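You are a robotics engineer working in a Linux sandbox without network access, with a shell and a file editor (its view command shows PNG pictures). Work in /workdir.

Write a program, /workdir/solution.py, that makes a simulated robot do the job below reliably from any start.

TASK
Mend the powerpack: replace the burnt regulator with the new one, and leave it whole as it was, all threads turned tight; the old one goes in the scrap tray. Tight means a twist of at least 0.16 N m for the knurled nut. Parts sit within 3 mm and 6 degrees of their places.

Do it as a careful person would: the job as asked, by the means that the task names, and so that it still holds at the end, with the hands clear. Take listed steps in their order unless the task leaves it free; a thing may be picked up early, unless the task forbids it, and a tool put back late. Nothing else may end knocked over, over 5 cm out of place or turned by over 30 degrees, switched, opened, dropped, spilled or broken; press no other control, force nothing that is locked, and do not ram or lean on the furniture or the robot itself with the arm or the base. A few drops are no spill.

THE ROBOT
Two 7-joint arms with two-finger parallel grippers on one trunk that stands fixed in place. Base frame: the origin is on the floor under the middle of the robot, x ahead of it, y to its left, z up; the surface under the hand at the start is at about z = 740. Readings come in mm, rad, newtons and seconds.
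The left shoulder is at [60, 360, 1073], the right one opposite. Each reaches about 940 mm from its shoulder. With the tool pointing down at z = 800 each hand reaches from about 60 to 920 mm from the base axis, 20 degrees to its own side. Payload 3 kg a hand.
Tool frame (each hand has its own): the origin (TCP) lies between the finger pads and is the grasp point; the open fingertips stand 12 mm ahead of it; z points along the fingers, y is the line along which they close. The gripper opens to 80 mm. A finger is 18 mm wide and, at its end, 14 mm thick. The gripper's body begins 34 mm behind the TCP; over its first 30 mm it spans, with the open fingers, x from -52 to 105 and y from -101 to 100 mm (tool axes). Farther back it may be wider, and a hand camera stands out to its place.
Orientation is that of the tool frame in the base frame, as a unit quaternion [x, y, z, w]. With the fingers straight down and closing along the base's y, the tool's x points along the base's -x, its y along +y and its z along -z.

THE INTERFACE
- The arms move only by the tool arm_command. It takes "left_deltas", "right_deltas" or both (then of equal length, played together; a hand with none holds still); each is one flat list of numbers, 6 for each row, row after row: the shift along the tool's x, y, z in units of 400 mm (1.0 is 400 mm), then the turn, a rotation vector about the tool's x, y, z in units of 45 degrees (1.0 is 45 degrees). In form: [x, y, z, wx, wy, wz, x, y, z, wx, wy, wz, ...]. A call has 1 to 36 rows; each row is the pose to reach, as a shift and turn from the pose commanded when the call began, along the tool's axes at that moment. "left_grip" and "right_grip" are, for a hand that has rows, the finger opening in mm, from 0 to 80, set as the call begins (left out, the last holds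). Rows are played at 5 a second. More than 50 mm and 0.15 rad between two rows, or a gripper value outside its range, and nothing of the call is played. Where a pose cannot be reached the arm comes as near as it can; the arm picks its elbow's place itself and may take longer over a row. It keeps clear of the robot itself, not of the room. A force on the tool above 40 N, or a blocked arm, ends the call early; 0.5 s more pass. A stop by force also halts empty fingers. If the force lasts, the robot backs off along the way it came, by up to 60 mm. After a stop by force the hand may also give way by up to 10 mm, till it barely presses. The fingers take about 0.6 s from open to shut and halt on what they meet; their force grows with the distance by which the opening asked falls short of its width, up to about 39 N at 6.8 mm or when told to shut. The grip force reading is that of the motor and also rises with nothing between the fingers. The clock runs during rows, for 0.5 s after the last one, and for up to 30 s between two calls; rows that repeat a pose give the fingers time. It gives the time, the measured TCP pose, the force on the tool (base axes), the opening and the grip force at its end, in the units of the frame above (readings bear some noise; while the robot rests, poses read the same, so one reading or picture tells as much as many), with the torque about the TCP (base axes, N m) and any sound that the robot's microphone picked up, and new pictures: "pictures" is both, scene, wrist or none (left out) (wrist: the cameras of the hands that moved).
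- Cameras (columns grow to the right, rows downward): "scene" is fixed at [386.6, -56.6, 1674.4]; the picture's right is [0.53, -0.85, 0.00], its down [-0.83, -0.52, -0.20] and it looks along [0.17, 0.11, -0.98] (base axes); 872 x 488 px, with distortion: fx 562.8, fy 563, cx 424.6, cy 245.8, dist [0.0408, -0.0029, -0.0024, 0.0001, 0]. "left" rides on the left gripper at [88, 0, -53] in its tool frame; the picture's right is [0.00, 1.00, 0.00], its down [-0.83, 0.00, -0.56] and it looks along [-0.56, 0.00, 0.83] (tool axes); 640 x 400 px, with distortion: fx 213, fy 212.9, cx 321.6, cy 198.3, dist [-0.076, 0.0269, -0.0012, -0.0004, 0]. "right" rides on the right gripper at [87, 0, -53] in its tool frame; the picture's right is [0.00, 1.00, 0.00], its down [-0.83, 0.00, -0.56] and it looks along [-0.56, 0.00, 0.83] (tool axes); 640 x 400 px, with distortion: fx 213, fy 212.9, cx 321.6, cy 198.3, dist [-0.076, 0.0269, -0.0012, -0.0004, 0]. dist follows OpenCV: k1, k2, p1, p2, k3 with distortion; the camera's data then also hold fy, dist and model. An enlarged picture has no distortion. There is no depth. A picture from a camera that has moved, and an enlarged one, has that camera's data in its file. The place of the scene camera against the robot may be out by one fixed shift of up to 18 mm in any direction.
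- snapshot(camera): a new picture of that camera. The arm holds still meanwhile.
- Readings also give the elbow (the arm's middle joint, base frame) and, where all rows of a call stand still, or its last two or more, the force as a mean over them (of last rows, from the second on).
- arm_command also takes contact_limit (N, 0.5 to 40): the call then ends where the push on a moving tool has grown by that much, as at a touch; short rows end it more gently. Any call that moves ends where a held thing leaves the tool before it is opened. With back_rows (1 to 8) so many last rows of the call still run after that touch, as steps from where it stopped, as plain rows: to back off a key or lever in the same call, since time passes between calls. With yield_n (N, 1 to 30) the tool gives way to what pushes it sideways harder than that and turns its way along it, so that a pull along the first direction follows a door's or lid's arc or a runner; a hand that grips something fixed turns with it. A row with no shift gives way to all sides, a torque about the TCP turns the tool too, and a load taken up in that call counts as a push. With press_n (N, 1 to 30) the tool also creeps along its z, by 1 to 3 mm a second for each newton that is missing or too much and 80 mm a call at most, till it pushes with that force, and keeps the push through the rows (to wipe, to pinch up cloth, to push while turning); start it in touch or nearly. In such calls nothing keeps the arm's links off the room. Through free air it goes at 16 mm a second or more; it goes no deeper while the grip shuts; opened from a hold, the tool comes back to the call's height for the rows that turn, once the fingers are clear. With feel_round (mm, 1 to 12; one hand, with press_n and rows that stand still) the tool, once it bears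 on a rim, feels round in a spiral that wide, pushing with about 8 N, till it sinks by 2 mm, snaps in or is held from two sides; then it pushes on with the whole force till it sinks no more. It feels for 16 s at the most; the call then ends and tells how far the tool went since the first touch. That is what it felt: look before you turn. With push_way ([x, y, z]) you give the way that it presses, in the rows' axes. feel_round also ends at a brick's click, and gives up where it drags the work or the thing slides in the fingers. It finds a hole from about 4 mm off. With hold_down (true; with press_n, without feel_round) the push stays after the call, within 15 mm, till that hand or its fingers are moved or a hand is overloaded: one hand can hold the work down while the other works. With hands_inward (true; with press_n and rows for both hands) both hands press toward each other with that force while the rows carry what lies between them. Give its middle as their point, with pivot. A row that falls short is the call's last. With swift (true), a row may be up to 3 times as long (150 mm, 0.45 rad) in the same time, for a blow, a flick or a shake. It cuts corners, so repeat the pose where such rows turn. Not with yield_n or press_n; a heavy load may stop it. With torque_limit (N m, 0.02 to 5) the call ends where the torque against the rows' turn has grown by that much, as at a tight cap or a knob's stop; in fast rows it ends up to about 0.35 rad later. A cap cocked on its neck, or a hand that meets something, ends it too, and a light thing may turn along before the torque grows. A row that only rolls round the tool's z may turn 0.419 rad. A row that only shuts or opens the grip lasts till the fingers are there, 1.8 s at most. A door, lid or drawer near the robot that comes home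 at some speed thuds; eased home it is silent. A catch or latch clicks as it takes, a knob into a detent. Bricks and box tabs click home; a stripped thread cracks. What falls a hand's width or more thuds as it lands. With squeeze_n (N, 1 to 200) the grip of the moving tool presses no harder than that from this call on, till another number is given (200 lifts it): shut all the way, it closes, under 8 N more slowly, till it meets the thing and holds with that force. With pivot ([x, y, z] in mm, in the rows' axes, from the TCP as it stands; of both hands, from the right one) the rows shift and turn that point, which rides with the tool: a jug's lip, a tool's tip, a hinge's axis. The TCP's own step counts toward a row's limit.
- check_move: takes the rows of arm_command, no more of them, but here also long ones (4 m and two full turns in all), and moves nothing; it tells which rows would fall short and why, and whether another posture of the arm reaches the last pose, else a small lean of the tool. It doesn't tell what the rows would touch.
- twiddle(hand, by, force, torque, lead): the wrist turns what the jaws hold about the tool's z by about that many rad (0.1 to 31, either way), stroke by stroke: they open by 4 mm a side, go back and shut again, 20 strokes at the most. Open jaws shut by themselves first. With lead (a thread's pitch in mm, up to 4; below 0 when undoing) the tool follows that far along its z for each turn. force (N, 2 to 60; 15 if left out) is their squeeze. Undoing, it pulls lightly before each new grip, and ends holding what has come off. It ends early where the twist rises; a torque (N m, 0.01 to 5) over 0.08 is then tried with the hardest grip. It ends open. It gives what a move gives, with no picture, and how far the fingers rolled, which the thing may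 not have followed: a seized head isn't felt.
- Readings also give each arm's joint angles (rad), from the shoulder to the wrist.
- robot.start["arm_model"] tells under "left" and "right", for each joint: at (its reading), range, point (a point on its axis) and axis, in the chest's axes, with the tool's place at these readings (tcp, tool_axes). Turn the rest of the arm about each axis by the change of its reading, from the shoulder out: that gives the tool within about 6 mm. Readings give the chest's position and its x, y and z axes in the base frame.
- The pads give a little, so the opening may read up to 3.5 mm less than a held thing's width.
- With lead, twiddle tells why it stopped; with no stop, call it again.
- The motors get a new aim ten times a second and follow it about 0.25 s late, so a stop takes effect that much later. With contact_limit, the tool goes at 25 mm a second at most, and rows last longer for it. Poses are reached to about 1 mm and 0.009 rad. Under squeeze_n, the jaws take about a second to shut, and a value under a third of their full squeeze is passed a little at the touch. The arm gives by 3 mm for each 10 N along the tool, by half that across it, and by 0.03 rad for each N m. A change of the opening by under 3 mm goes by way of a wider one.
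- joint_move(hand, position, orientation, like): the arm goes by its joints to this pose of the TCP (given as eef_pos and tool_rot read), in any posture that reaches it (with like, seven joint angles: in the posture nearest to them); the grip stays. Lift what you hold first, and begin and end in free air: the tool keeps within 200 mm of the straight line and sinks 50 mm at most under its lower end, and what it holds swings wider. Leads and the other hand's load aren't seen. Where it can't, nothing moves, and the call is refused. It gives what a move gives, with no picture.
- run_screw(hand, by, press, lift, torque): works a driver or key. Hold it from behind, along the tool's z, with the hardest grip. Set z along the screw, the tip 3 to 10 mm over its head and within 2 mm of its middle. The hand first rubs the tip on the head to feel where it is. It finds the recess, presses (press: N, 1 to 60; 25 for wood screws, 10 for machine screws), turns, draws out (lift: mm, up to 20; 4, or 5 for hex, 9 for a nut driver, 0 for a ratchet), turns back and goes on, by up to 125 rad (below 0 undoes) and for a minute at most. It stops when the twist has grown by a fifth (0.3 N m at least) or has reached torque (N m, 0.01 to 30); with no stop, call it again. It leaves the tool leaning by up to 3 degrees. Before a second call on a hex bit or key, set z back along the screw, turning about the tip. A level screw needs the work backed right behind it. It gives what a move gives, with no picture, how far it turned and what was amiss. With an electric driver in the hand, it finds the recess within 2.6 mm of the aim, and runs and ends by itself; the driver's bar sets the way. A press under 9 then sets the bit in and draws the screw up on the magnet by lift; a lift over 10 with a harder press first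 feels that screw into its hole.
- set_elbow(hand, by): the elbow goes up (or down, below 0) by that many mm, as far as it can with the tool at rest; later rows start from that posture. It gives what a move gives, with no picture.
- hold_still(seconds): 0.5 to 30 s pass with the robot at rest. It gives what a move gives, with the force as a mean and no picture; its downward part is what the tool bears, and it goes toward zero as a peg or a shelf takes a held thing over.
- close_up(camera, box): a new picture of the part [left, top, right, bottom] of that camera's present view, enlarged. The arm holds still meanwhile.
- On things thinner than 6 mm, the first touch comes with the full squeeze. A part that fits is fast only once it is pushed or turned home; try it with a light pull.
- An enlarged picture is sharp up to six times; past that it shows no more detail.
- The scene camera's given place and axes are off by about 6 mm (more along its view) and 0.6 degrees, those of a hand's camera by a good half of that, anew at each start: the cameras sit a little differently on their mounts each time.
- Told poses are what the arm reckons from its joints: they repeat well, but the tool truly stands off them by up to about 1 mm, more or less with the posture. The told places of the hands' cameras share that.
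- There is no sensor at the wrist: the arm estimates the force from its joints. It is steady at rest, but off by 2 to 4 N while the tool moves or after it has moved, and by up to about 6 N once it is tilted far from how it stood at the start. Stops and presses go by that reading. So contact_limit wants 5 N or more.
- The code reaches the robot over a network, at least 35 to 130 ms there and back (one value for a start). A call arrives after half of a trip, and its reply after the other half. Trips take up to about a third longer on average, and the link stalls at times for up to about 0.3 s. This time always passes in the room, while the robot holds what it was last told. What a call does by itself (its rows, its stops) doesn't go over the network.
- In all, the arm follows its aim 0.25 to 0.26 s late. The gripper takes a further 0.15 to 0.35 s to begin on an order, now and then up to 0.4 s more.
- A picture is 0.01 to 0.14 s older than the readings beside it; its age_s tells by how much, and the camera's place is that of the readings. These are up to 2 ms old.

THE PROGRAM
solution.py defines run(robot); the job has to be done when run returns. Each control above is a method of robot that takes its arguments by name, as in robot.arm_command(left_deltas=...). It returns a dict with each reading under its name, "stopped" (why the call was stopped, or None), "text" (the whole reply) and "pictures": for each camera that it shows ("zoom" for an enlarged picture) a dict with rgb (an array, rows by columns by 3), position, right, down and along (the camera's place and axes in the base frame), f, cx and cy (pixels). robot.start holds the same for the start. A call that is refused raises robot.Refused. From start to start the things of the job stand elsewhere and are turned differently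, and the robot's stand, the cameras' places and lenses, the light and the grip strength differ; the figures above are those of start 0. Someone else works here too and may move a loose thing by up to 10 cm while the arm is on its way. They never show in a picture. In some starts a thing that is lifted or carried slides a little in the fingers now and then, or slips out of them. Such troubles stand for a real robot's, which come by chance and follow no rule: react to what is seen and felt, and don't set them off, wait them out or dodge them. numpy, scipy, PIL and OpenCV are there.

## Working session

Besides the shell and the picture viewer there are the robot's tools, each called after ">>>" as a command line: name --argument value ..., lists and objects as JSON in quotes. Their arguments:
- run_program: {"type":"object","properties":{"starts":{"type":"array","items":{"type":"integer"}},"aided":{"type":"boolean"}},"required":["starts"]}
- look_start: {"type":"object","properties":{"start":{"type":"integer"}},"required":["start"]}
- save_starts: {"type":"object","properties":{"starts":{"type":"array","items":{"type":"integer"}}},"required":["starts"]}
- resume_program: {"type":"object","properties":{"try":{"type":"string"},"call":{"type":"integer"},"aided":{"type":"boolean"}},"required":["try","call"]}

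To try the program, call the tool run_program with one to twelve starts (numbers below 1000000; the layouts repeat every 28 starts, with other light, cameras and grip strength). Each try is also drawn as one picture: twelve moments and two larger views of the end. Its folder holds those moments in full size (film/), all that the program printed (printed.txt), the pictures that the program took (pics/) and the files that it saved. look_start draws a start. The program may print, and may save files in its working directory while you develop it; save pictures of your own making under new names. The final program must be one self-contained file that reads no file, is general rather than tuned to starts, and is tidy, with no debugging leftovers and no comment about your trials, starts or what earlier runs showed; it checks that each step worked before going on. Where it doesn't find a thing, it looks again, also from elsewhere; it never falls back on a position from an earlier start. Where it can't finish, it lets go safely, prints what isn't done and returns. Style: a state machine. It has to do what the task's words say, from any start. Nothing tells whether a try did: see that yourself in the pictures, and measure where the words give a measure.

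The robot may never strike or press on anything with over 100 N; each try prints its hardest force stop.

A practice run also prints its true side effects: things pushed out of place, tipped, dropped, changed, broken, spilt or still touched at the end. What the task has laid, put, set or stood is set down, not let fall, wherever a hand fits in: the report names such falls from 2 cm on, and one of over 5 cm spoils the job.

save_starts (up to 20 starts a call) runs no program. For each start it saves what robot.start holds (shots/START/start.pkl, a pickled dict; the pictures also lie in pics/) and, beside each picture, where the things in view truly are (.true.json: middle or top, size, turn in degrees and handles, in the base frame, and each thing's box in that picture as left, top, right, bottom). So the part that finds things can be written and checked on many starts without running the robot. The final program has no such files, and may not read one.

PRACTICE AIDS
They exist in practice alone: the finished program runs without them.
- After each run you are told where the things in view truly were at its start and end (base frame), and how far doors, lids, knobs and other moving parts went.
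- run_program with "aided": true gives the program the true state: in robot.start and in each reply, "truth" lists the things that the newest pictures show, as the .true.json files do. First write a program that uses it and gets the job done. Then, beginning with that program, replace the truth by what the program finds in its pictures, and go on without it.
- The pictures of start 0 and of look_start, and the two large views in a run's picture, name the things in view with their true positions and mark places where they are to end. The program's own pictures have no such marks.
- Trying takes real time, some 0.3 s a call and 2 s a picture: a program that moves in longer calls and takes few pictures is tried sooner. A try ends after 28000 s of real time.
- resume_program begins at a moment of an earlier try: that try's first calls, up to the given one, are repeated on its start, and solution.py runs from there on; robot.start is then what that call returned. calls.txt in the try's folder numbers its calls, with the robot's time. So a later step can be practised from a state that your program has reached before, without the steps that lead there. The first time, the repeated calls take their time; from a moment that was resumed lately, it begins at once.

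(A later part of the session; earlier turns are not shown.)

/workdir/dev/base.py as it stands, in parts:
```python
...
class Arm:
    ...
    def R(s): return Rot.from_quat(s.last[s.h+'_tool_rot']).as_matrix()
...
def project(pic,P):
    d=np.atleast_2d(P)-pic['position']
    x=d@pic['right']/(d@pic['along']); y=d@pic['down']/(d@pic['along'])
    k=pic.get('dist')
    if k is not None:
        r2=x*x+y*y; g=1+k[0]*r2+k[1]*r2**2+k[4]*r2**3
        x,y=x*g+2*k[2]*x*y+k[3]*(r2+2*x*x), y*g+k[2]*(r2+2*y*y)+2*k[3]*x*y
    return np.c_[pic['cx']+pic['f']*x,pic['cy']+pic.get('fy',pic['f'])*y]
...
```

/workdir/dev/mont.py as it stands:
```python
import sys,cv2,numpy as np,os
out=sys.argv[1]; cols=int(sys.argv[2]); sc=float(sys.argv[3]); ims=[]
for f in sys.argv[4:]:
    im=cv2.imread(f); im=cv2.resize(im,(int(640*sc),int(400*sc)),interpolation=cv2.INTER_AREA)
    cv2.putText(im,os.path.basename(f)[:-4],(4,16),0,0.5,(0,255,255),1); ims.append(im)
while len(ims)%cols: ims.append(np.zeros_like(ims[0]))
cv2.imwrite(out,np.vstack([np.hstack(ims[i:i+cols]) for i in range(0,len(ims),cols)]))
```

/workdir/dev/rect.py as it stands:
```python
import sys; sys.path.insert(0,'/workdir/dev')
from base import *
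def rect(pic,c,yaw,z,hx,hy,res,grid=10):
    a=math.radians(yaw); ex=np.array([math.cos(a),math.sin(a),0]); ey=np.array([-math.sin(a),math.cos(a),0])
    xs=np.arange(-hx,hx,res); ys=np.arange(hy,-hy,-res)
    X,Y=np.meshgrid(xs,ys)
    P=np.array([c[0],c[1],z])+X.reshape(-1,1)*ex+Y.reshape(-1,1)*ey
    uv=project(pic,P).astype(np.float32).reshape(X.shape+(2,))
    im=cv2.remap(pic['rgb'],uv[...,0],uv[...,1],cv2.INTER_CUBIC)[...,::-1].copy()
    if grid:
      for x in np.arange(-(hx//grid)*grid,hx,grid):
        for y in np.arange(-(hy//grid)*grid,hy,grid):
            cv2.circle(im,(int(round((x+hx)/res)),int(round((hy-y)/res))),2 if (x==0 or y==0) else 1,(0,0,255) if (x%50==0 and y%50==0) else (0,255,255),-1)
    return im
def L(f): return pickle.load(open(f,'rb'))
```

```bash
cd /workdir; cat solution.py; python3 -c "
import pickle
s=pickle.load(open('shots/0/start.pkl','rb'))
for k,v in s.items():
    if k=='pictures':
        for c,p in v.items():
            print(c,{a:(b if a!='rgb' else b.shape) for a,b in p.items()})
    else: print(k,v)
"; cat shots/0/pics/000_scene.true.json
```

```text
import math, pickle
import numpy as np
import cv2
from scipy.spatial.transform import Rotation as Rot

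def down(yaw_deg):
    """tool pointing down, tool x along the heading yaw"""
    a=math.radians(yaw_deg)
    x=np.array([math.cos(a),math.sin(a),0.]); z=np.array([0,0,-1.])
    return np.column_stack([x,np.cross(z,x),z])

class Arm:
    def __init__(s,robot,hand):
        s.r=robot; s.h=hand; s.last=robot.start; s.sync()
    def sync(s): s.cp=s.p.copy(); s.cR=s.R.copy()
    @property
    def p(s): return np.array(s.last[s.h+'_eef_pos'],float)
    @property
    def R(s): return Rot.from_quat(s.last[s.h+'_tool_rot']).as_matrix()
    @property
    def F(s): return np.array(s.last[s.h+'_wrist_force'],float)
    @property
    def gap(s): return s.last[s.h+'_finger_gap']
    def go(s,p=None,R=None,grip=None,step=40,ang=0.12,hold=0,quiet=False,**kw):
        R=s.cR if R is None else R
        p=s.cp if p is None else np.array(p,float)
        d=s.cR.T@(p-s.cp); w=Rot.from_matrix(s.cR.T@R).as_rotvec()
        n=max(1,math.ceil(np.linalg.norm(d)/step),math.ceil(np.linalg.norm(w)/ang))
        rows=[np.r_[d*k/n/400,w*k/n/(math.pi/4)] for k in range(1,n+1)]
        rows+=[rows[-1]]*hold
        a={s.h+'_deltas':[float(v) for r in rows for v in r]}
        if grip is not None: a[s.h+'_grip']=grip
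        s.last=s.r.arm_command(**a,**kw)
        if s.last['stopped'] or 'out of reach' in s.last['text'] or 'press_n' in kw or 'yield_n' in kw: s.sync()
        else: s.cp,s.cR=p.copy(),R.copy()
        if not quiet: s.show('go '+str(np.round(p,1)))
        return s.last
    def fine(s,p,R=None,tol=0.25):
        R=s.cR if R is None else R
        s.go(p,R,quiet=True)
        for _ in range(3):
            e=np.array(p)-s.p; w=Rot.from_matrix(R@s.R.T)
            if np.linalg.norm(e)<tol and w.magnitude()<0.004: break
            s.go(s.cp+e,w.as_matrix()@s.cR,quiet=True); print('   fine',np.round(e,2),round(w.magnitude(),4),'->',np.round(np.array(p)-s.p,2))
    def up(s,dz,**kw): return s.go(s.cp+[0,0,dz],**kw)
    def show(s,t=''):
        l=s.last;h=s.h
        print(t,'| t',l['clock'],'p',l[h+'_eef_pos'],'q',l[h+'_tool_rot'],'F',l[h+'_wrist_force'],'T',l[h+'_ft_torque'],'gap',l[h+'_finger_gap'],l[h+'_gripper_force'],'stop',(l['stopped'] or '')[:70])
        extra=[x for x in l['text'].split('\n') if not x.startswith(('left_','right_','chest','clock','left joints','right joints','stopped in'))]
        if extra: print('   ',extra)
    def snap(s,name,cam=None):
        r=s.r.snapshot(camera=cam or s.h); pic=r['pictures'][cam or s.h]
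        pickle.dump(dict(pic=pic,p=s.p,R=s.R,truth=r.get('truth')),open(name+'.pkl','wb')); return pic
    def zoom(s,name,box,cam=None):
        r=s.r.close_up(camera=cam or s.h,box=[int(b) for b in box]); pic=r['pictures']['zoom']
        pickle.dump(dict(pic=pic,p=s.p,R=s.R,truth=r.get('truth')),open(name+'.pkl','wb')); 
        print(name,{k:(v if k!='rgb' else v.shape) for k,v in pic.items()})
        return pic

def project(pic,P):
    d=np.atleast_2d(P)-pic['position']
    x=d@pic['right']/(d@pic['along']); y=d@pic['down']/(d@pic['along'])
    k=pic.get('dist')
    if k is not None:
        r2=x*x+y*y; g=1+k[0]*r2+k[1]*r2**2+k[4]*r2**3
        x,y=x*g+2*k[2]*x*y+k[3]*(r2+2*x*x), y*g+k[2]*(r2+2*y*y)+2*k[3]*x*y
    return np.c_[pic['cx']+pic['f']*x,pic['cy']+pic.get('fy',pic['f'])*y]
def truth(r):
    t=r['truth']
    if isinstance(t,dict) and 'things' in t: t=t['things']
    return {x['name']:x for x in t}

def run(robot):
    import time
    a=Arm(robot,'left')
    N=np.array([651.4,-38.3,818.9])
    def yaw(): return math.degrees(math.atan2(a.R[1,0],a.R[0,0]))%360
    def T(r,tag): 
        t=truth(r); print(tag,'t',r['clock'],'tool %.1f'%yaw(),'z',a.p[2],'gap',a.gap,'T',r['left_ft_torque'],'F',r['left_wrist_force'],'nut',t['knurled nut']['yaw'],'base',t['powerpack base']['centre'],t['powerpack base']['yaw'],r['stopped'],[x for x in r['text'].split('\n') if not x.startswith(('left','right','ch','cl','stopped'))])
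    def tq(n=8):
        v=[robot.hold_still(seconds=0.5)['left_ft_torque'][2] for i in range(n)]; print('    tq mean %.3f sd %.3f'%(np.mean(v),np.std(v)))
    y=yaw()
    t0=time.time(); tq(12); print('real',time.time()-t0)
    print([robot.hold_still(seconds=5)['left_ft_torque'][2] for i in range(4)])
    T(a.go(N,down(y+40),quiet=True),'back')
    a.last=robot.twiddle(hand='left',by=0.5,force=15,lead=1.0,torque=0.25); T(a.last,'tw'); 
    a.last=robot.twiddle(hand='left',by=1.0,force=15,lead=1.0,torque=0.25); T(a.last,'tw');
    a.sync(); tq()
    T(a.go(N,down(200),grip=33,quiet=True),'back'); tq()
    a.go(grip=0,squeeze_n=200,quiet=True)
    y=200
    for i in range(12):
        y-=8
        T(a.go(N,down(y),ang=0.05,quiet=True),'cw %.1f'%y); tq()
stopped None
text clock: 0.0
left_eef_pos: [584.7, 271.9, 1102.4]
left_tool_rot: [-0.001, 1.0, 0.0, 0.0]
left_wrist_force: [0.0, 0.0, 0.0]
left_ft_torque: [0.0, 0.0, 0.0]
left_finger_gap: 79.9
left_gripper_force: 0.0
left_joint angles: [0.07, -0.07, 0.094, 2.068, 0.007, 1.141, 0.162]
left_elbow: [119.1, 348.2, 1394.0]
right_eef_pos: [442.3, -199.4, 993.3]
right_tool_rot: [-0.002, 1.0, -0.001, -0.001]
right_wrist_force: [0.0, 0.0, 0.0]
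right_ft_torque: [0.0, 0.0, 0.0]
right_finger_gap: 79.9
right_gripper_force: 0.0
right_joint angles: [0.26, -0.293, 0.14, 2.604, 0.052, 0.831, 0.356]
right_elbow: [43.8, -352.0, 1399.1]
chest position: [-0.1, 0.0, 1073.1]
chest axes: [[1.0, 0.0004, 0.0], [-0.0004, 1.0, 0.0], [0.0, 0.0, 1.0]]
clock 0.0
left_eef_pos [584.7, 271.9, 1102.4]
left_tool_rot [-0.001, 1.0, 0.0, 0.0]
left_wrist_force [0.0, 0.0, 0.0]
left_ft_torque [0.0, 0.0, 0.0]
left_finger_gap 79.9
left_gripper_force 0.0
left_joint angles [0.07, -0.07, 0.094, 2.068, 0.007, 1.141, 0.162]
left_elbow [119.1, 348.2, 1394.0]
right_eef_pos [442.3, -199.4, 993.3]
right_tool_rot [-0.002, 1.0, -0.001, -0.001]
right_wrist_force [0.0, 0.0, 0.0]
right_ft_torque [0.0, 0.0, 0.0]
right_finger_gap 79.9
right_gripper_force 0.0
right_joint angles [0.26, -0.293, 0.14, 2.604, 0.052, 0.831, 0.356]
right_elbow [43.8, -352.0, 1399.1]
chest position [-0.1, 0.0, 1073.1]
chest axes [[1.0, 0.0004, 0.0], [-0.0004, 1.0, 0.0], [0.0, 0.0, 1.0]]
scene {'position': array([ 386.6,  -56.6, 1674.4]), 'right': array([ 0.5323, -0.8466,  0.    ]), 'down': array([-0.8291, -0.5213, -0.2023]), 'along': array([ 0.1713,  0.1077, -0.9793]), 'f': 562.8, 'cx': 424.6, 'cy': 245.8, 'fy': 563.0, 'dist': array([ 0.0408, -0.0029, -0.0024,  0.0001,  0.    ]), 'model': 'radial', 'age_s': 0.059, 'rgb': (488, 872, 3)}
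right {'position': array([ 355.8, -198.9, 1046.5]), 'right': array([-0.0035,  1.    , -0.0015]), 'down': array([0.8269, 0.0037, 0.5623]), 'along': array([ 5.623e-01,  8.000e-04, -8.269e-01]), 'f': 213.0, 'cx': 321.6, 'cy': 198.3, 'fy': 212.9, 'dist': array([-0.076 ,  0.0269, -0.0012, -0.0004,  0.    ]), 'model': 'radial', 'age_s': 0.049, 'rgb': (400, 640, 3)}
left {'position': array([ 496.6,  271.8, 1154. ]), 'right': array([-1.5e-03,  1.0e+00,  6.0e-04]), 'down': array([0.8262, 0.0009, 0.5635]), 'along': array([ 0.5635,  0.0014, -0.8262]), 'f': 213.0, 'cx': 321.6, 'cy': 198.3, 'fy': 212.9, 'dist': array([-0.076 ,  0.0269, -0.0012, -0.0004,  0.    ]), 'model': 'radial', 'age_s': 0.048, 'rgb': (400, 640, 3)}
arm_model {'left': {'at': [0.06981, -0.06912, 0.09477, 2.06856, 0.00681, 1.14127, 0.16214], 'range': [[-2.86234, 2.86234], [-1.72788, 1.72788], [-2.86234, 2.86234], [0.10472, 3.03687], [-2.86234, 2.86234], [-0.57596, 3.12414], [-3.64774, 2.07694]], 'point': [[60.0, 360.0, 0.0], [60.0, 360.0, 0.0], [38.2, 361.5, 315.2], [119.4, 348.0, 320.9], [497.9, 285.8, 236.2], [497.9, 285.8, 236.2], [584.8, 271.7, 129.2]], 'axis': [[0.0, 0.0, -1.0], [0.0698, 0.9976, 0.0], [0.0688, -0.0048, -0.9976], [0.1637, 0.9865, 0.0065], [-0.8975, 0.1461, 0.416], [0.1609, 0.987, 0.0003], [-0.0005, -0.0002, 1.0]], 'slides': [False, False, False, False, False, False, False], 'tcp': [584.8, 271.7, 29.2], 'tool_axes': [[-1.0, -0.0005, -0.0005], [-0.0005, 1.0, 0.0002], [0.0005, 0.0002, -1.0]]}, 'right': {'at': [0.26058, -0.29409, 0.13893, 2.60473, 0.05271, 0.8306, 0.3557], 'range': [[-2.86234, 2.86234], [-1.72788, 1.72788], [-2.86234, 2.86234], [0.10472, 3.03687], [-2.86234, 2.86234], [-0.57596, 3.12414], [-3.64774, 2.07694]], 'point': [[60.0, -360.0, 0.0], [60.0, -360.0, 0.0], [-28.5, -383.6, 302.4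], [44.1, -352.4, 326.1], [360.0, -229.9, 127.4], [360.0, -229.9, 127.4], [442.3, -199.2, 20.3]], 'axis': [[0.0, 0.0, 1.0], [-0.2576, 0.9662, 0.0], [-0.2801, -0.0747, 0.9571], [-0.3832, 0.9228, -0.0401], [0.6909, 0.2575, -0.6756], [-0.3504, 0.9366, -0.0013], [-0.001, -0.0018, -1.0]], 'slides': [False, False, False, False, False, False, False], 'tcp': [442.2, -199.4, -79.7], 'tool_axes': [[-1.0, -0.0023, 0.001], [-0.0023, 1.0, -0.0018], [-0.001, -0.0018, -1.0]]}}
{"time_s": 0.0, "things": [{"name": "powerpack base", "centre": [741.0, -23.0, 776.0], "size": [164.0, 88.0, 72.0], "yaw": -160.0, "tilt": 0, "foot_top_z": [740.0, 812.0], "box": [497, 126, 548, 223]}, {"name": "new regulator", "centre": [471.0, 40.0, 748.0], "size": [52.0, 34.0, 16.0], "yaw": -61.0, "tilt": 0, "foot_top_z": [740.0, 756.0], "box": [395, 273, 429, 297]}, {"name": "powerpack cover", "centre": [741.0, -23.0, 785.0], "size": [164.0, 88.0, 66.0], "yaw": -160.0, "tilt": 0, "foot_top_z": [752.0, 818.0], "box": [497, 108, 572, 222]}, {"name": "knurled nut", "centre": [755.0, -18.0, 812.0], "size": [24.0, 24.0, 15.0], "yaw": -160.0, "tilt": 0, "foot_top_z": [805.0, 820.0], "box": [532, 141, 548, 157]}, {"name": "scrap", "top": [639.0, 126.0, 744.0], "size": [124.0, 94.0], "yaw": -7.0}, {"name": "scrap tray", "centre": [639.0, 126.0, 752.0], "size": [130.0, 100.0, 25.0], "yaw": -7.0, "tilt": 0, "foot_top_z": [740.0, 765.0], "box": [377, 128, 470, 221]}]}
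```

View /workdir/view/sc0.png

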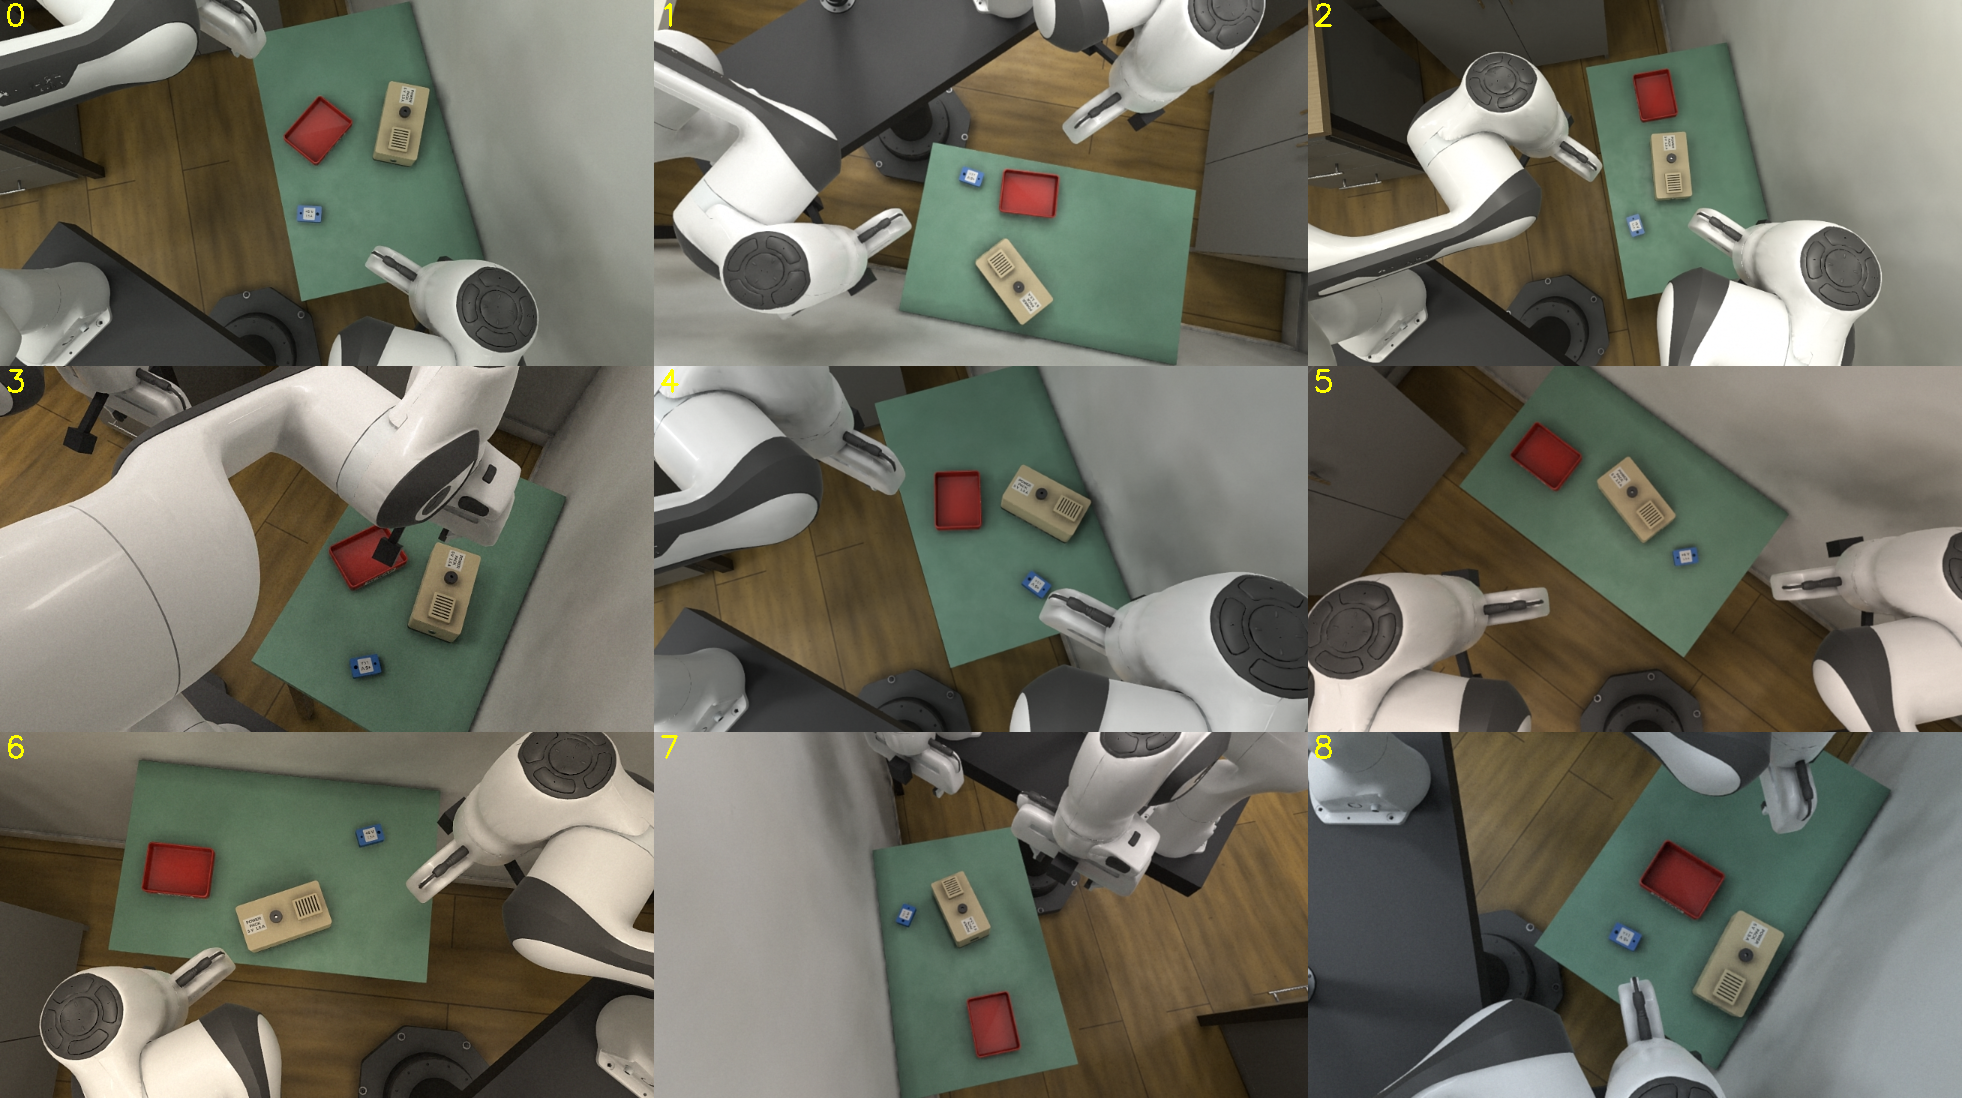

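```bash
cd /workdir; python3 dev/tab.py; ls runs/*/; for r in 003 006 007 008 011; do ls runs/${r}_start1/pics | grep png | tr '\n' ' '; echo; done
```

```text
0 table c 685 21 size 640 405 ang 44.4 wall d 667 | to wall: nut 125 reg 366 tray 309 shoulderR 368 | reach {'L': [791, 520, 624], 'R': [774, 573, 755]} yaw rel 336
1 table c 635 70 size 636 402 ang 45.0 wall d 600 | to wall: nut 112 reg 334 tray 319 shoulderR 303 | reach {'L': [713, 478, 511], 'R': [673, 504, 642]} yaw rel 318
2 table c 744 -32 size 643 404 ang 45.2 wall d 753 | to wall: nut 231 reg 348 tray 231 shoulderR 457 | reach {'L': [761, 619, 833], 'R': [752, 584, 934]} yaw rel 354
3 table c 560 -505 size 641 400 ang 0.4 wall d 708 | to wall: nut 151 reg 216 tray 312 shoulderR 348 | reach {'L': [1030, 891, 886], 'R': [513, 298, 468]} yaw rel 9
4 table c 663 40 size 630 397 ang 45.4 wall d 643 | to wall: nut 112 reg 172 tray 273 shoulderR 347 | reach {'L': [757, 680, 619], 'R': [708, 533, 734]} yaw rel 42
5 table c 745 -19 size 644 404 ang 45.3 wall d 745 | to wall: nut 182 reg 215 tray 222 shoulderR 449 | reach {'L': [795, 740, 833], 'R': [747, 575, 934]} yaw rel 345
6 table c 748 -34 size 631 398 ang 45.2 wall d 754 | to wall: nut 313 reg 119 tray 232 shoulderR 457 | reach {'L': [678, 846, 833], 'R': [713, 631, 934]} yaw rel 25
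7 table c 621 67 size 639 403 ang 45.0 wall d 593 | to wall: nut 203 reg 62 tray 223 shoulderR 296 | reach {'L': [615, 748, 705], 'R': [646, 650, 910]} yaw rel 13
8 table c 634 85 size 642 405 ang 45.4 wall d 594 | to wall: nut 70 reg 261 tray 232 shoulderR 299 | reach {'L': [737, 543, 588], 'R': [627, 504, 653]} yaw rel 5
9 table c 545 -452 size 633 398 ang -0.6 wall d 646 | to wall: nut 182 reg 319 tray 234 shoulderR 286 | reach {'L': [935, 771, 1038], 'R': [447, 343, 687]} yaw rel 320
10 table c 711 -9 size 636 400 ang 45.4 wall d 713 | to wall: nut 216 reg 158 tray 238 shoulderR 418 | reach {'L': [721, 765, 789], 'R': [684, 550, 923]} yaw rel 57
11 table c 737 -31 size 642 400 ang 44.7 wall d 740 | to wall: nut 299 reg 230 tray 224 shoulderR 441 | reach {'L': [678, 781, 833], 'R': [699, 831, 934]} yaw rel 8
12 table c 727 9 size 642 406 ang 43.9 wall d 700 | to wall: nut 207 reg 309 tray 243 shoulderR 399 | reach {'L': [745, 623, 789], 'R': [747, 639, 923]} yaw rel 356
13 table c 676 50 size 645 403 ang 45.1 wall d 646 | to wall: nut 142 reg 317 tray 203 shoulderR 349 | reach {'L': [720, 542, 720], 'R': [634, 556, 825]} yaw rel 40
14 table c 672 48 size 636 400 ang 44.7 wall d 639 | to wall: nut 158 reg 287 tray 222 shoulderR 341 | reach {'L': [710, 566, 746], 'R': [679, 531, 914]} yaw rel 52
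15 table c 709 5 size 632 397 ang 45.0 wall d 697 | to wall: nut 131 reg 257 tray 226 shoulderR 400 | reach {'L': [791, 663, 789], 'R': [710, 648, 923]} yaw rel 345
16 table c 690 -7 size 633 395 ang 44.9 wall d 689 | to wall: nut 71 reg 261 tray 220 shoulderR 391 | reach {'L': [847, 674, 789], 'R': [746, 731, 923]} yaw rel 347
17 table c 705 13 size 640 402 ang 45.8 wall d 697 | to wall: nut 224 reg 190 tray 217 shoulderR 403 | reach {'L': [714, 716, 789], 'R': [753, 599, 923]} yaw rel 320
18 table c 710 10 size 642 403 ang 45.0 wall d 696 | to wall: nut 105 reg 240 tray 257 shoulderR 399 | reach {'L': [804, 667, 697], 'R': [640, 535, 771]} yaw rel 355
19 table c 715 -3 size 629 401 ang 45.6 wall d 714 | to wall: nut 217 reg 93 tray 237 shoulderR 419 | reach {'L': [735, 830, 789], 'R': [745, 637, 923]} yaw rel 31
20 table c 570 20 size 460 402 ang 44.3 wall d 585 | to wall: nut 108 reg 95 tray 257 shoulderR 285 | reach {'L': [714, 706, 565], 'R': [700, 519, 659]} yaw rel 38
21 table c 700 0 size 636 400 ang 45.0 wall d 694 | to wall: nut 163 reg 272 tray 224 shoulderR 397 | reach {'L': [770, 635, 789], 'R': [750, 550, 923]} yaw rel 1
22 table c 689 -22 size 607 401 ang 45.3 wall d 705 | to wall: nut 216 reg 78 tray 221 shoulderR 409 | reach {'L': [707, 839, 756], 'R': [640, 573, 831]} yaw rel 36
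23 table c 703 -14 size 635 402 ang 45.0 wall d 707 | to wall: nut 282 reg 83 tray 237 shoulderR 410 | reach {'L': [671, 840, 789], 'R': [733, 672, 923]} yaw rel 344
24 table c 680 50 size 637 399 ang 44.3 wall d 639 | to wall: nut 103 reg 310 tray 151 shoulderR 340 | reach {'L': [761, 585, 765], 'R': [667, 718, 825]} yaw rel 353
25 table c 635 80 size 637 398 ang 45.2 wall d 593 | to wall: nut 146 reg 200 tray 221 shoulderR 297 | reach {'L': [686, 607, 705], 'R': [724, 464, 910]} yaw rel 33
26 table c 785 -61 size 634 402 ang 45.0 wall d 799 | to wall: nut 252 reg 240 tray 229 shoulderR 502 | reach {'L': [783, 771, 877], 'R': [747, 554, 946]} yaw rel 62
27 table c 716 20 size 618 404 ang 45.0 wall d 694 | to wall: nut 86 reg 310 tray 224 shoulderR 397 | reach {'L': [850, 612, 789], 'R': [795, 652, 923]} yaw rel 344
runs/003_start1/:
a.pkl
az.pkl
b.pkl
bz.pkl
c.pkl
calls.txt
cz.pkl
d.pkl
dz.pkl
e.pkl
ez.pkl
film
film.png
fz.pkl
pics
printed.txt
solution.py

runs/004_start1/:
a.pkl
az.pkl
bz.pkl
calls.txt
film
film.png
pics
printed.txt
solution.py

runs/005_start1/:
calls.txt
film
film.png
pics
printed.txt
solution.py

runs/006_start1/:
a.pkl
az.pkl
b.pkl
bz.pkl
calls.txt
film
film.png
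pics
printed.txt
solution.py

runs/007_start1/:
az.pkl
bz.pkl
c.pkl
calls.txt
cz.pkl
d.pkl
dz.pkl
e.pkl
ez.pkl
film
film.png
pics
printed.txt
solution.py

runs/008_start1/:
a.pkl
az.pkl
bz.pkl
c.pkl
calls.txt
cz.pkl
d.pkl
dz.pkl
ez.pkl
f.pkl
film
film.png
fz.pkl
g.pkl
gz.pkl
h.pkl
hz.pkl
i.pkl
iz.pkl
pics
printed.txt
solution.py

runs/009_start1/:
a.pkl
calls.txt
film
film.png
pics
printed.txt
solution.py

runs/010_start1/:
a.pkl
calls.txt
film
film.png
pics
printed.txt
solution.py

runs/011_start1/:
az.pkl
b.pkl
bz.pkl
c.pkl
calls.txt
cz.pkl
d.pkl
dz.pkl
e.pkl
ez.pkl
f.pkl
film
film.png
g.pkl
pics
printed.txt
solution.py

runs/012_start1/:
calls.txt
film
film.png
pics
printed.txt
solution.py

runs/013_start1/:
calls.txt
film
film.png
pics
printed.txt
solution.py

runs/014_start1/:
calls.txt
film
film.png
pics
printed.txt
solution.py
000_left.png 000_right.png 000_scene.png 002_right.png 003_zoom.png 005_right.png 006_zoom.png 009_right.png 010_zoom.png 013_right.png 014_zoom.png 015_zoom.png 017_right.png 019_zoom.png 
132_left.png 141_left.png 149_left.png 157_left.png 159_left.png 160_zoom.png 161_left.png 169_left.png 170_zoom.png 
171_zoom.png 176_zoom.png 178_left.png 180_zoom.png 181_left.png 183_left.png 190_left.png 191_zoom.png 193_left.png 194_zoom.png 195_left.png 197_left.png 198_zoom.png 
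200_zoom.png 202_left.png 203_zoom.png 208_zoom.png 209_left.png 216_left.png 217_zoom.png 221_left.png 222_zoom.png 229_zoom.png 230_left.png 236_left.png 237_zoom.png 241_left.png 242_zoom.png 245_left.png 246_zoom.png 248_left.png 249_zoom.png 
262_zoom.png 264_left.png 265_zoom.png 270_left.png 272_left.png 275_left.png 276_zoom.png 288_left.png 289_zoom.png 294_left.png 296_left.png 300_left.png 301_zoom.png 312_left.png 317_left.png 320_left.png 322_left.png 325_left.png 340_left.png 342_left.png 
```

```bash
cd /workdir; python3 dev/mont.py view/m.png 3 1.0 runs/003_start1/pics/002_right.png runs/003_start1/pics/003_zoom.png runs/003_start1/pics/006_zoom.png runs/003_start1/pics/010_zoom.png runs/003_start1/pics/014_zoom.png runs/003_start1/pics/015_zoom.png runs/003_start1/pics/019_zoom.png runs/006_start1/pics/160_zoom.png runs/006_start1/pics/170_zoom.png runs/007_start1/pics/171_zoom.png runs/007_start1/pics/176_zoom.png runs/007_start1/pics/180_zoom.png; python3 dev/mont.py view/m2.png 3 1.0 runs/007_start1/pics/191_zoom.png runs/007_start1/pics/194_zoom.png runs/007_start1/pics/198_zoom.png runs/008_start1/pics/{200,203,208,217,222,237,242,246,249}_zoom.png
```

```text
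(no output)
```

View /workdir/view/m.png

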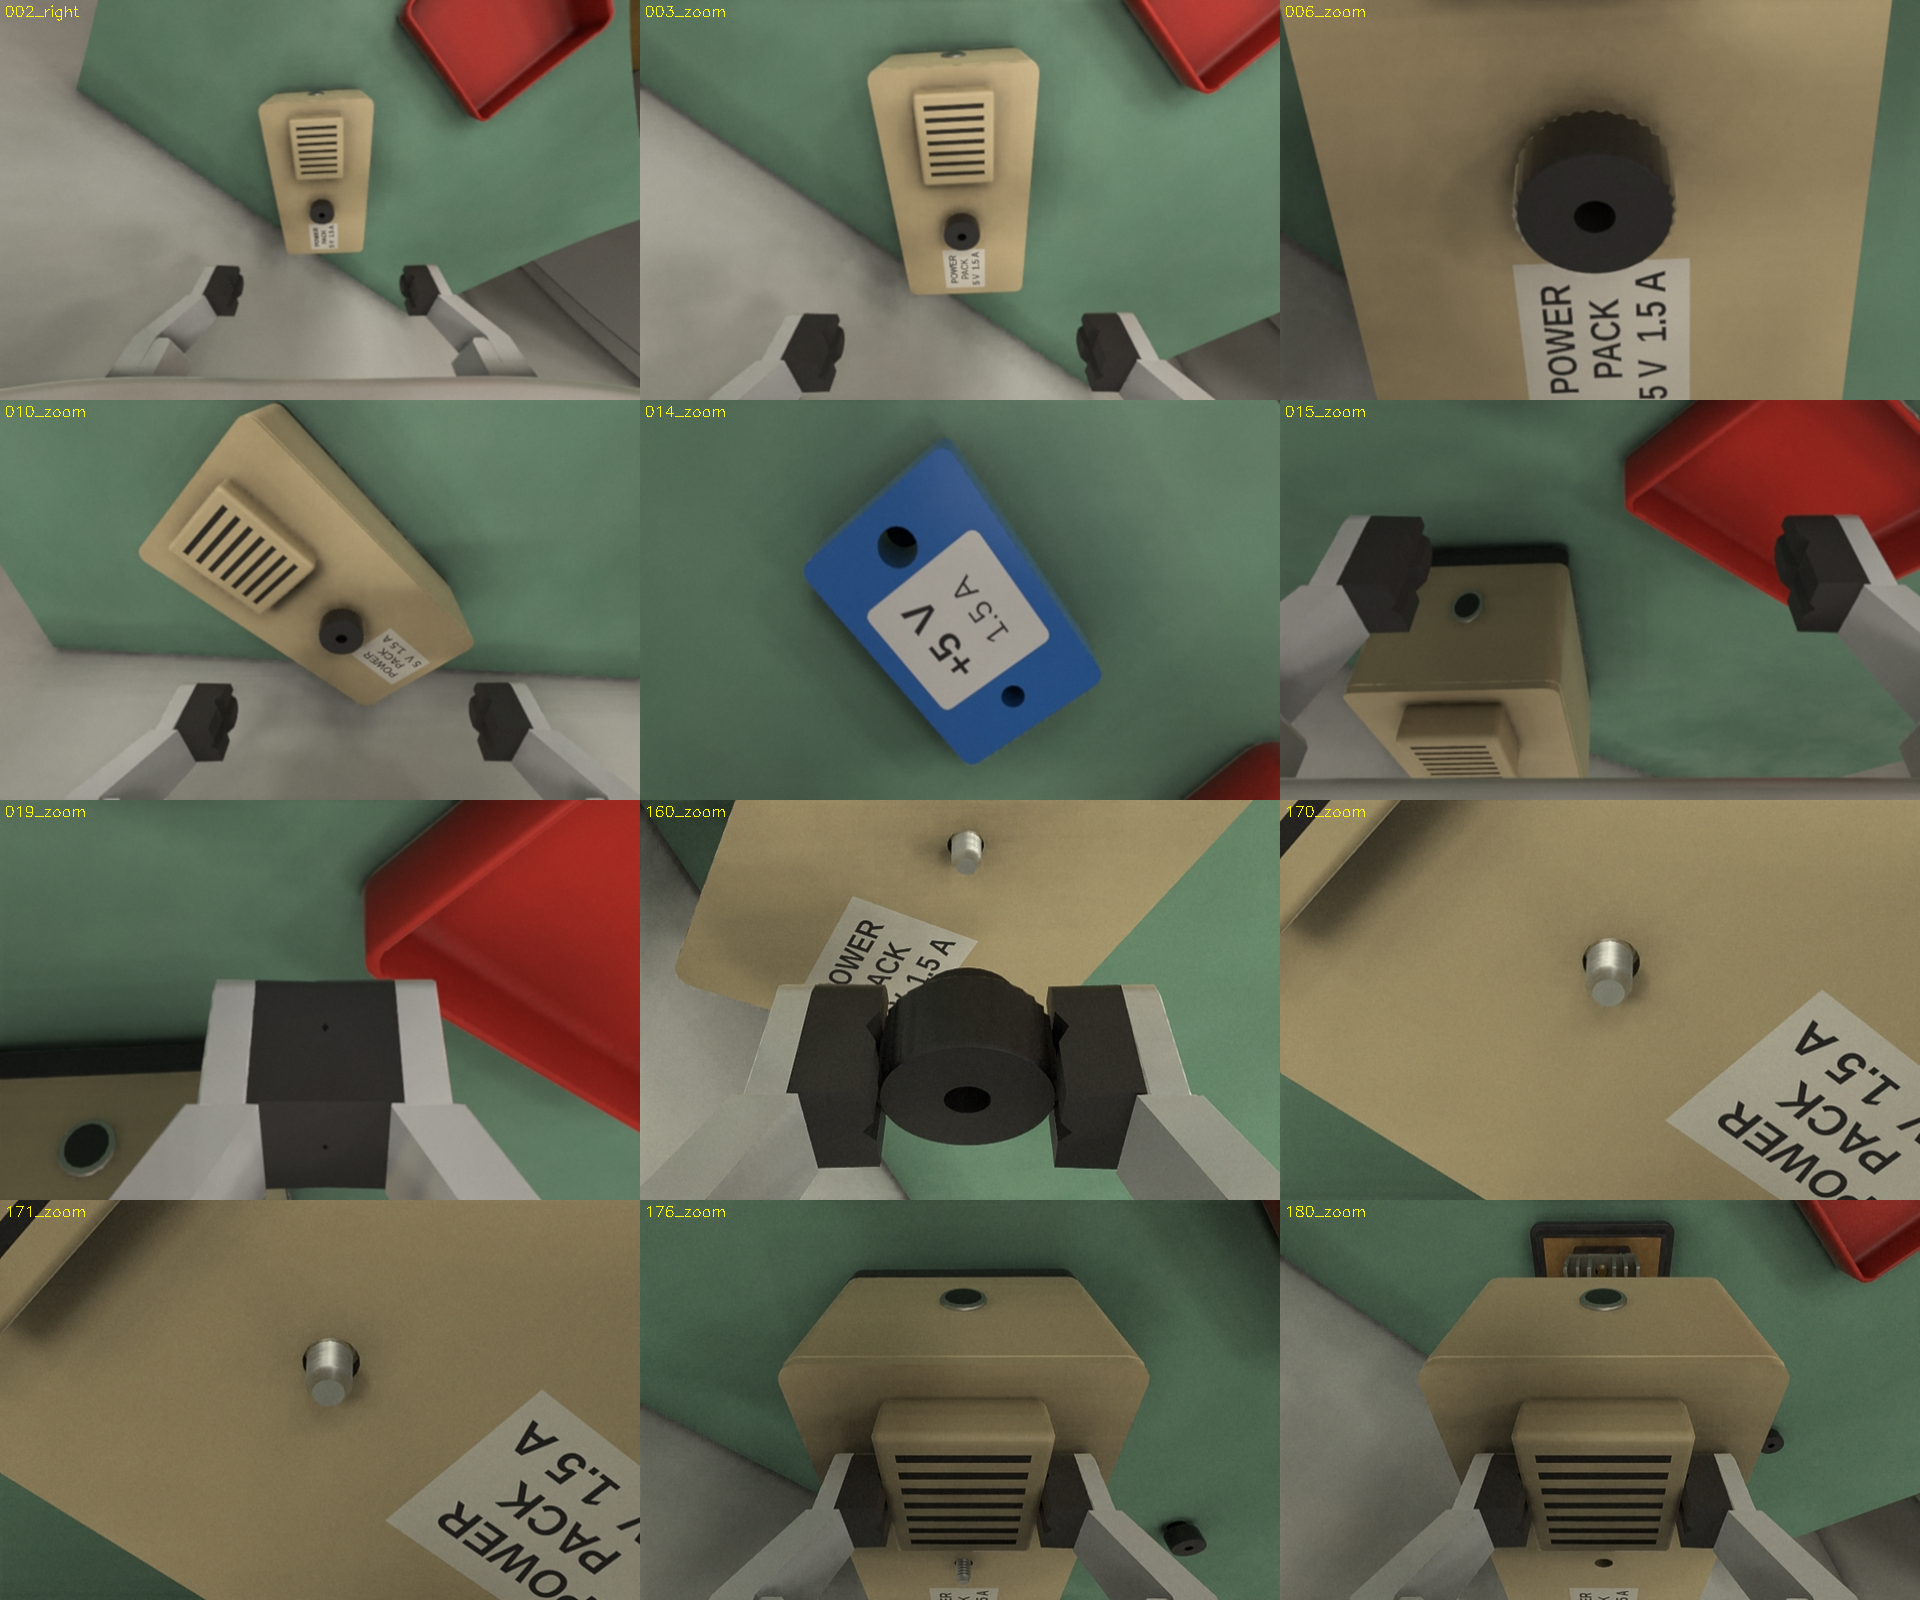

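View /workdir/view/m2.png

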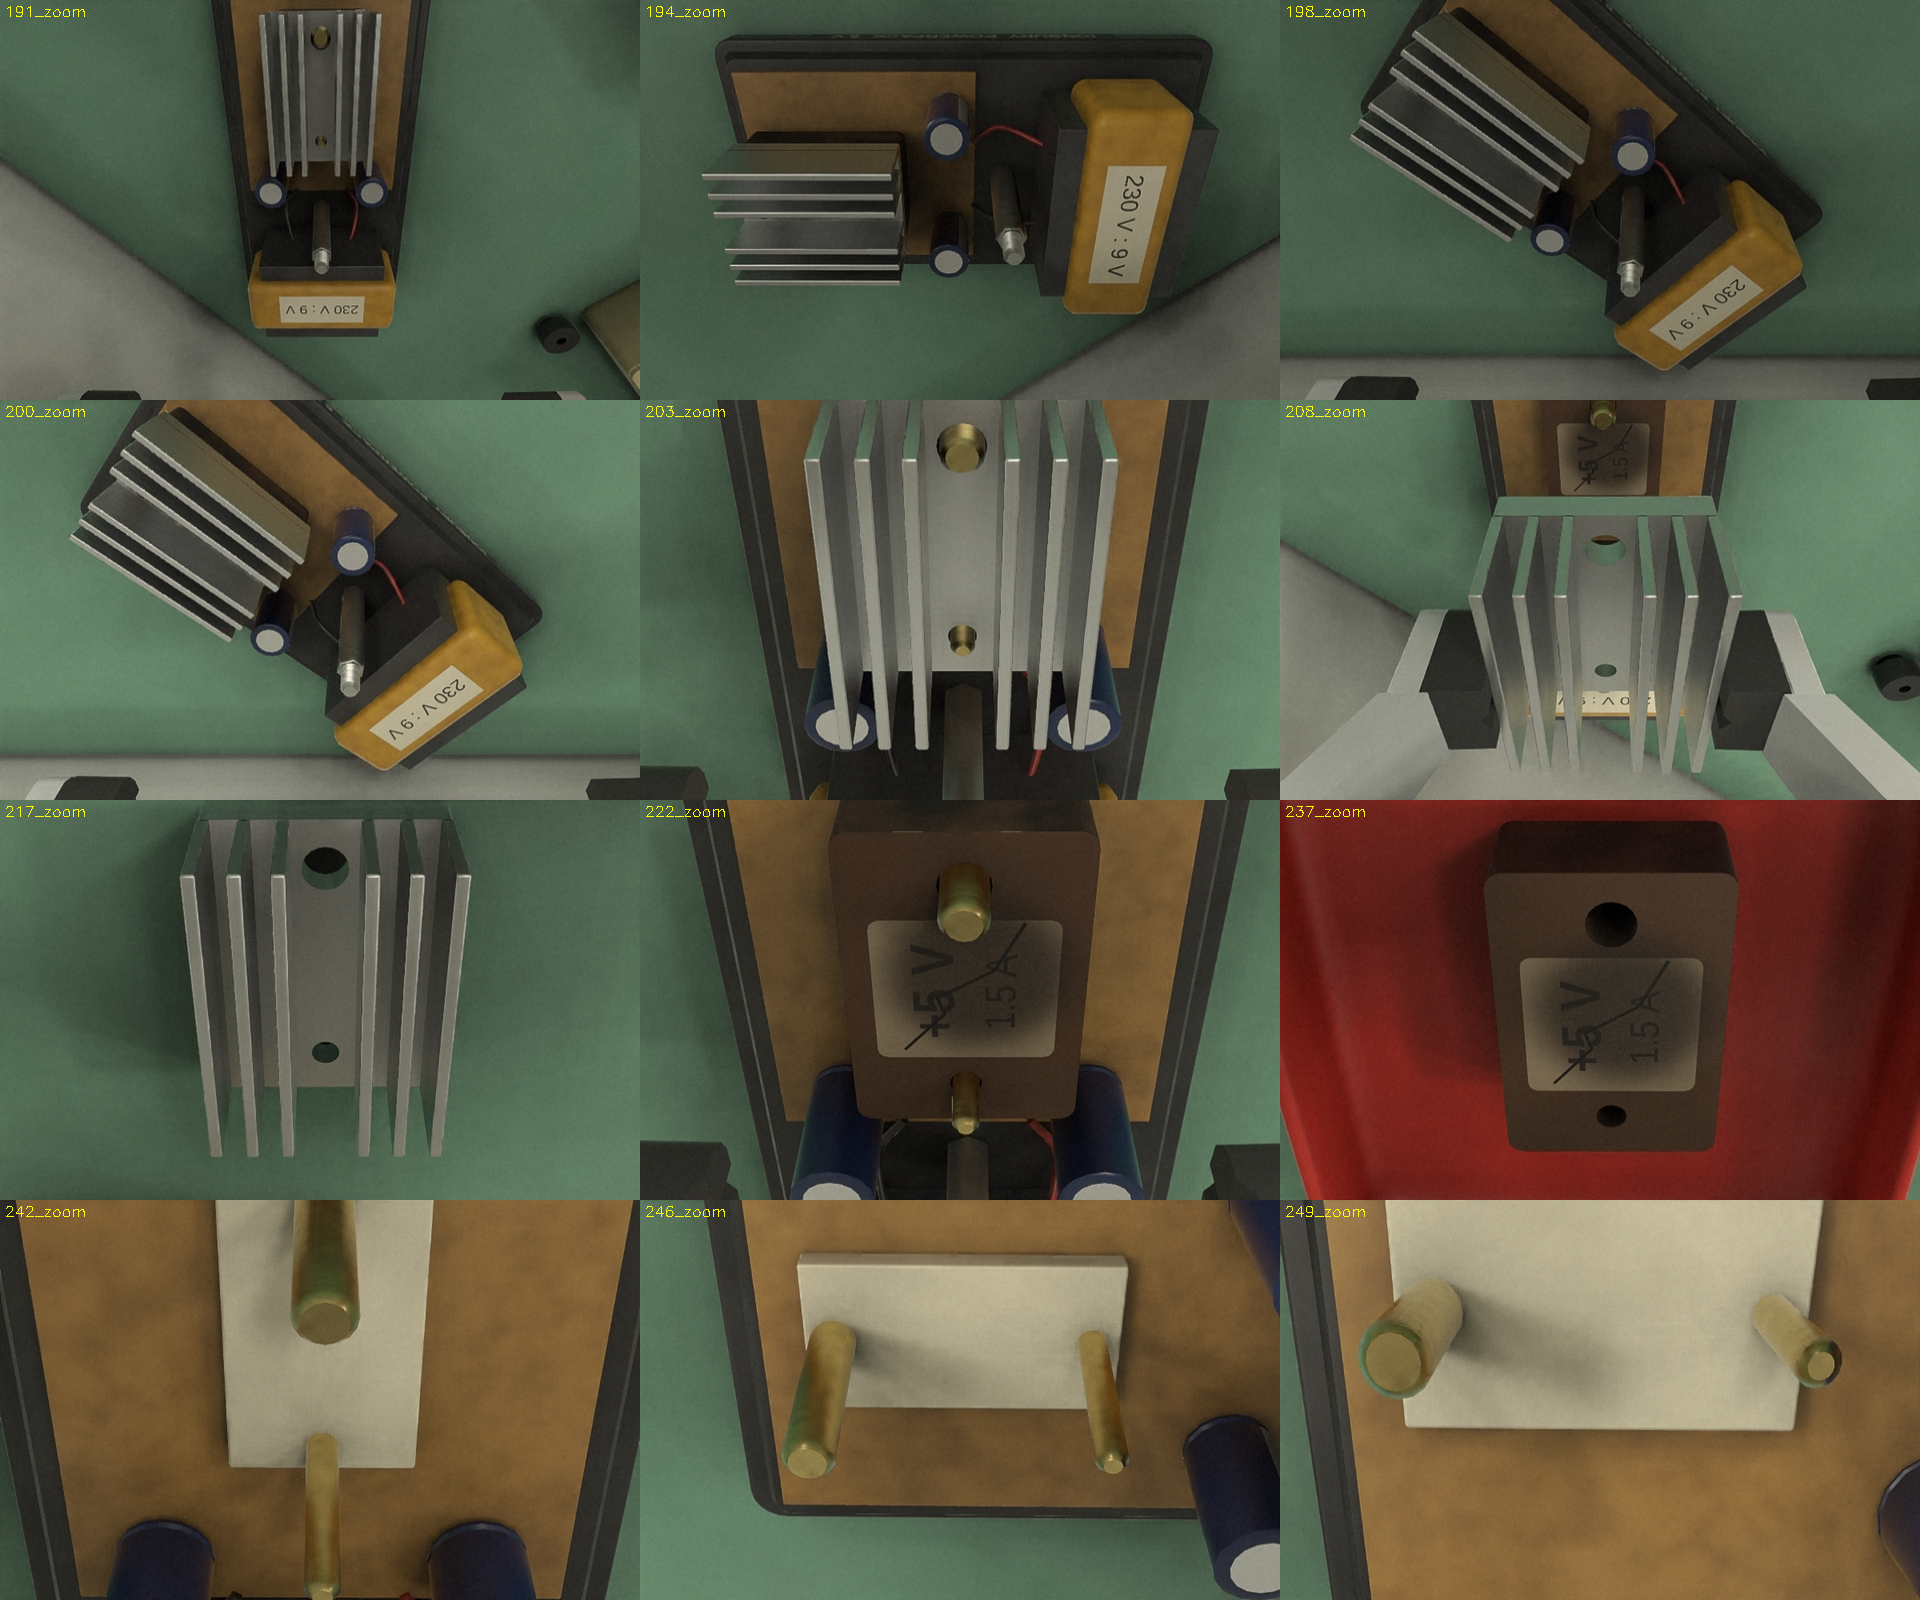

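```bash
cd /workdir; cat > dev/col.py <<'E'
import sys; sys.path.insert(0,'/workdir/dev')
from rect import *
import json
out={k:[] for k in ['table','cover','label','reg','reglabel','tray','nut','wall','floor']}
def smp(pic,P):
    uv=project(pic,P); H,W=pic['rgb'].shape[:2]
    if ((np.atleast_2d(P)-pic['position'])@pic['along']).min()<10: return None
    if uv.min()<2 or uv[:,0].max()>W-3 or uv[:,1].max()>(H-3 if W>700 else 250): return None
    return np.median(pic['rgb'][uv[:,1].round().astype(int),uv[:,0].round().astype(int)],0)
for i in range(28):
    s=L(f'shots/{i}/start.pkl')
    t={x['name']:x for x in json.load(open(f'shots/{i}/pics/000_scene.true.json'))['things']}
    for cam in ['left','right','scene']:
        pic=s['pictures'][cam]; im=pic['rgb'].astype(float)+4
        a=np.log(im[...,0]/im[...,1]); b=np.log(im[...,2]/im[...,1])
        m=(a<-0.18)&(b<-0.03)&(im[...,1]>30)
        if m.sum()<3000: continue
        T=np.median(im[m],0)
        out['table'].append([np.log(T[0]/T[1]),np.log(T[2]/T[1]),np.log(T[1])])
        def at(name,pts,z):
            o=t[name]; c=o['centre']; y=math.radians(o['yaw']); R=np.array([[math.cos(y),-math.sin(y)],[math.sin(y),math.cos(y)]])
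            P=np.array(pts)@R.T+c[:2]; return smp(pic,np.c_[P,np.full(len(P),z)])
        g=lambda xs,ys:[(x,y) for x in xs for y in ys]
        for k,v in dict(cover=at('powerpack cover',g([-30,-10,10],[-30,30]),805),tray=at('scrap tray',g([-20,0,20],[-15,0,15]),744)).items():
            if v is None: continue
            v=(v+4)/T; out[k].append([np.log(v[0]/v[1]),np.log(v[2]/v[1]),np.log(v[1])])
        m=(b>0.35)&(im[...,2]>50)&(a<-0.2)
        if m.sum()>60:
            v=np.median(im[m],0)/T; out['reg'].append([np.log(v[0]/v[1]),np.log(v[2]/v[1]),np.log(v[1])])
for k,v in out.items():
    if v: print(k,len(v),np.round(np.percentile(v,[0,10,50,90,100],axis=0),2).T.tolist())
E
python3 dev/col.py; python3 dev/mont.py view/m.png 5 0.6 $(for i in 0 1 2 3 4 5 6 7 8 9 10 11 12 13 14; do echo shots/$i/pics/000_left.png shots/$i/pics/000_right.png; done)
```

```text
Traceback (most recent call last):
  File "/workdir/dev/col.py", line 24, in <module>
    for k,v in dict(cover=at('powerpack cover',g([-30,-10,10],[-30,30]),805),tray=at('scrap tray',g([-20,0,20],[-15,0,15]),744)).items():
                                                                                  ~~^^^^^^^^^^^^^^^^^^^^^^^^^^^^^^^^^^^^^^^^^^^
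  File "/workdir/dev/col.py", line 21, in at
    o=t[name]; c=o['centre']; y=math.radians(o['yaw']); R=np.array([[math.cos(y),-math.sin(y)],[math.sin(y),math.cos(y)]])
      ~^^^^^^
KeyError: 'scrap tray'
```

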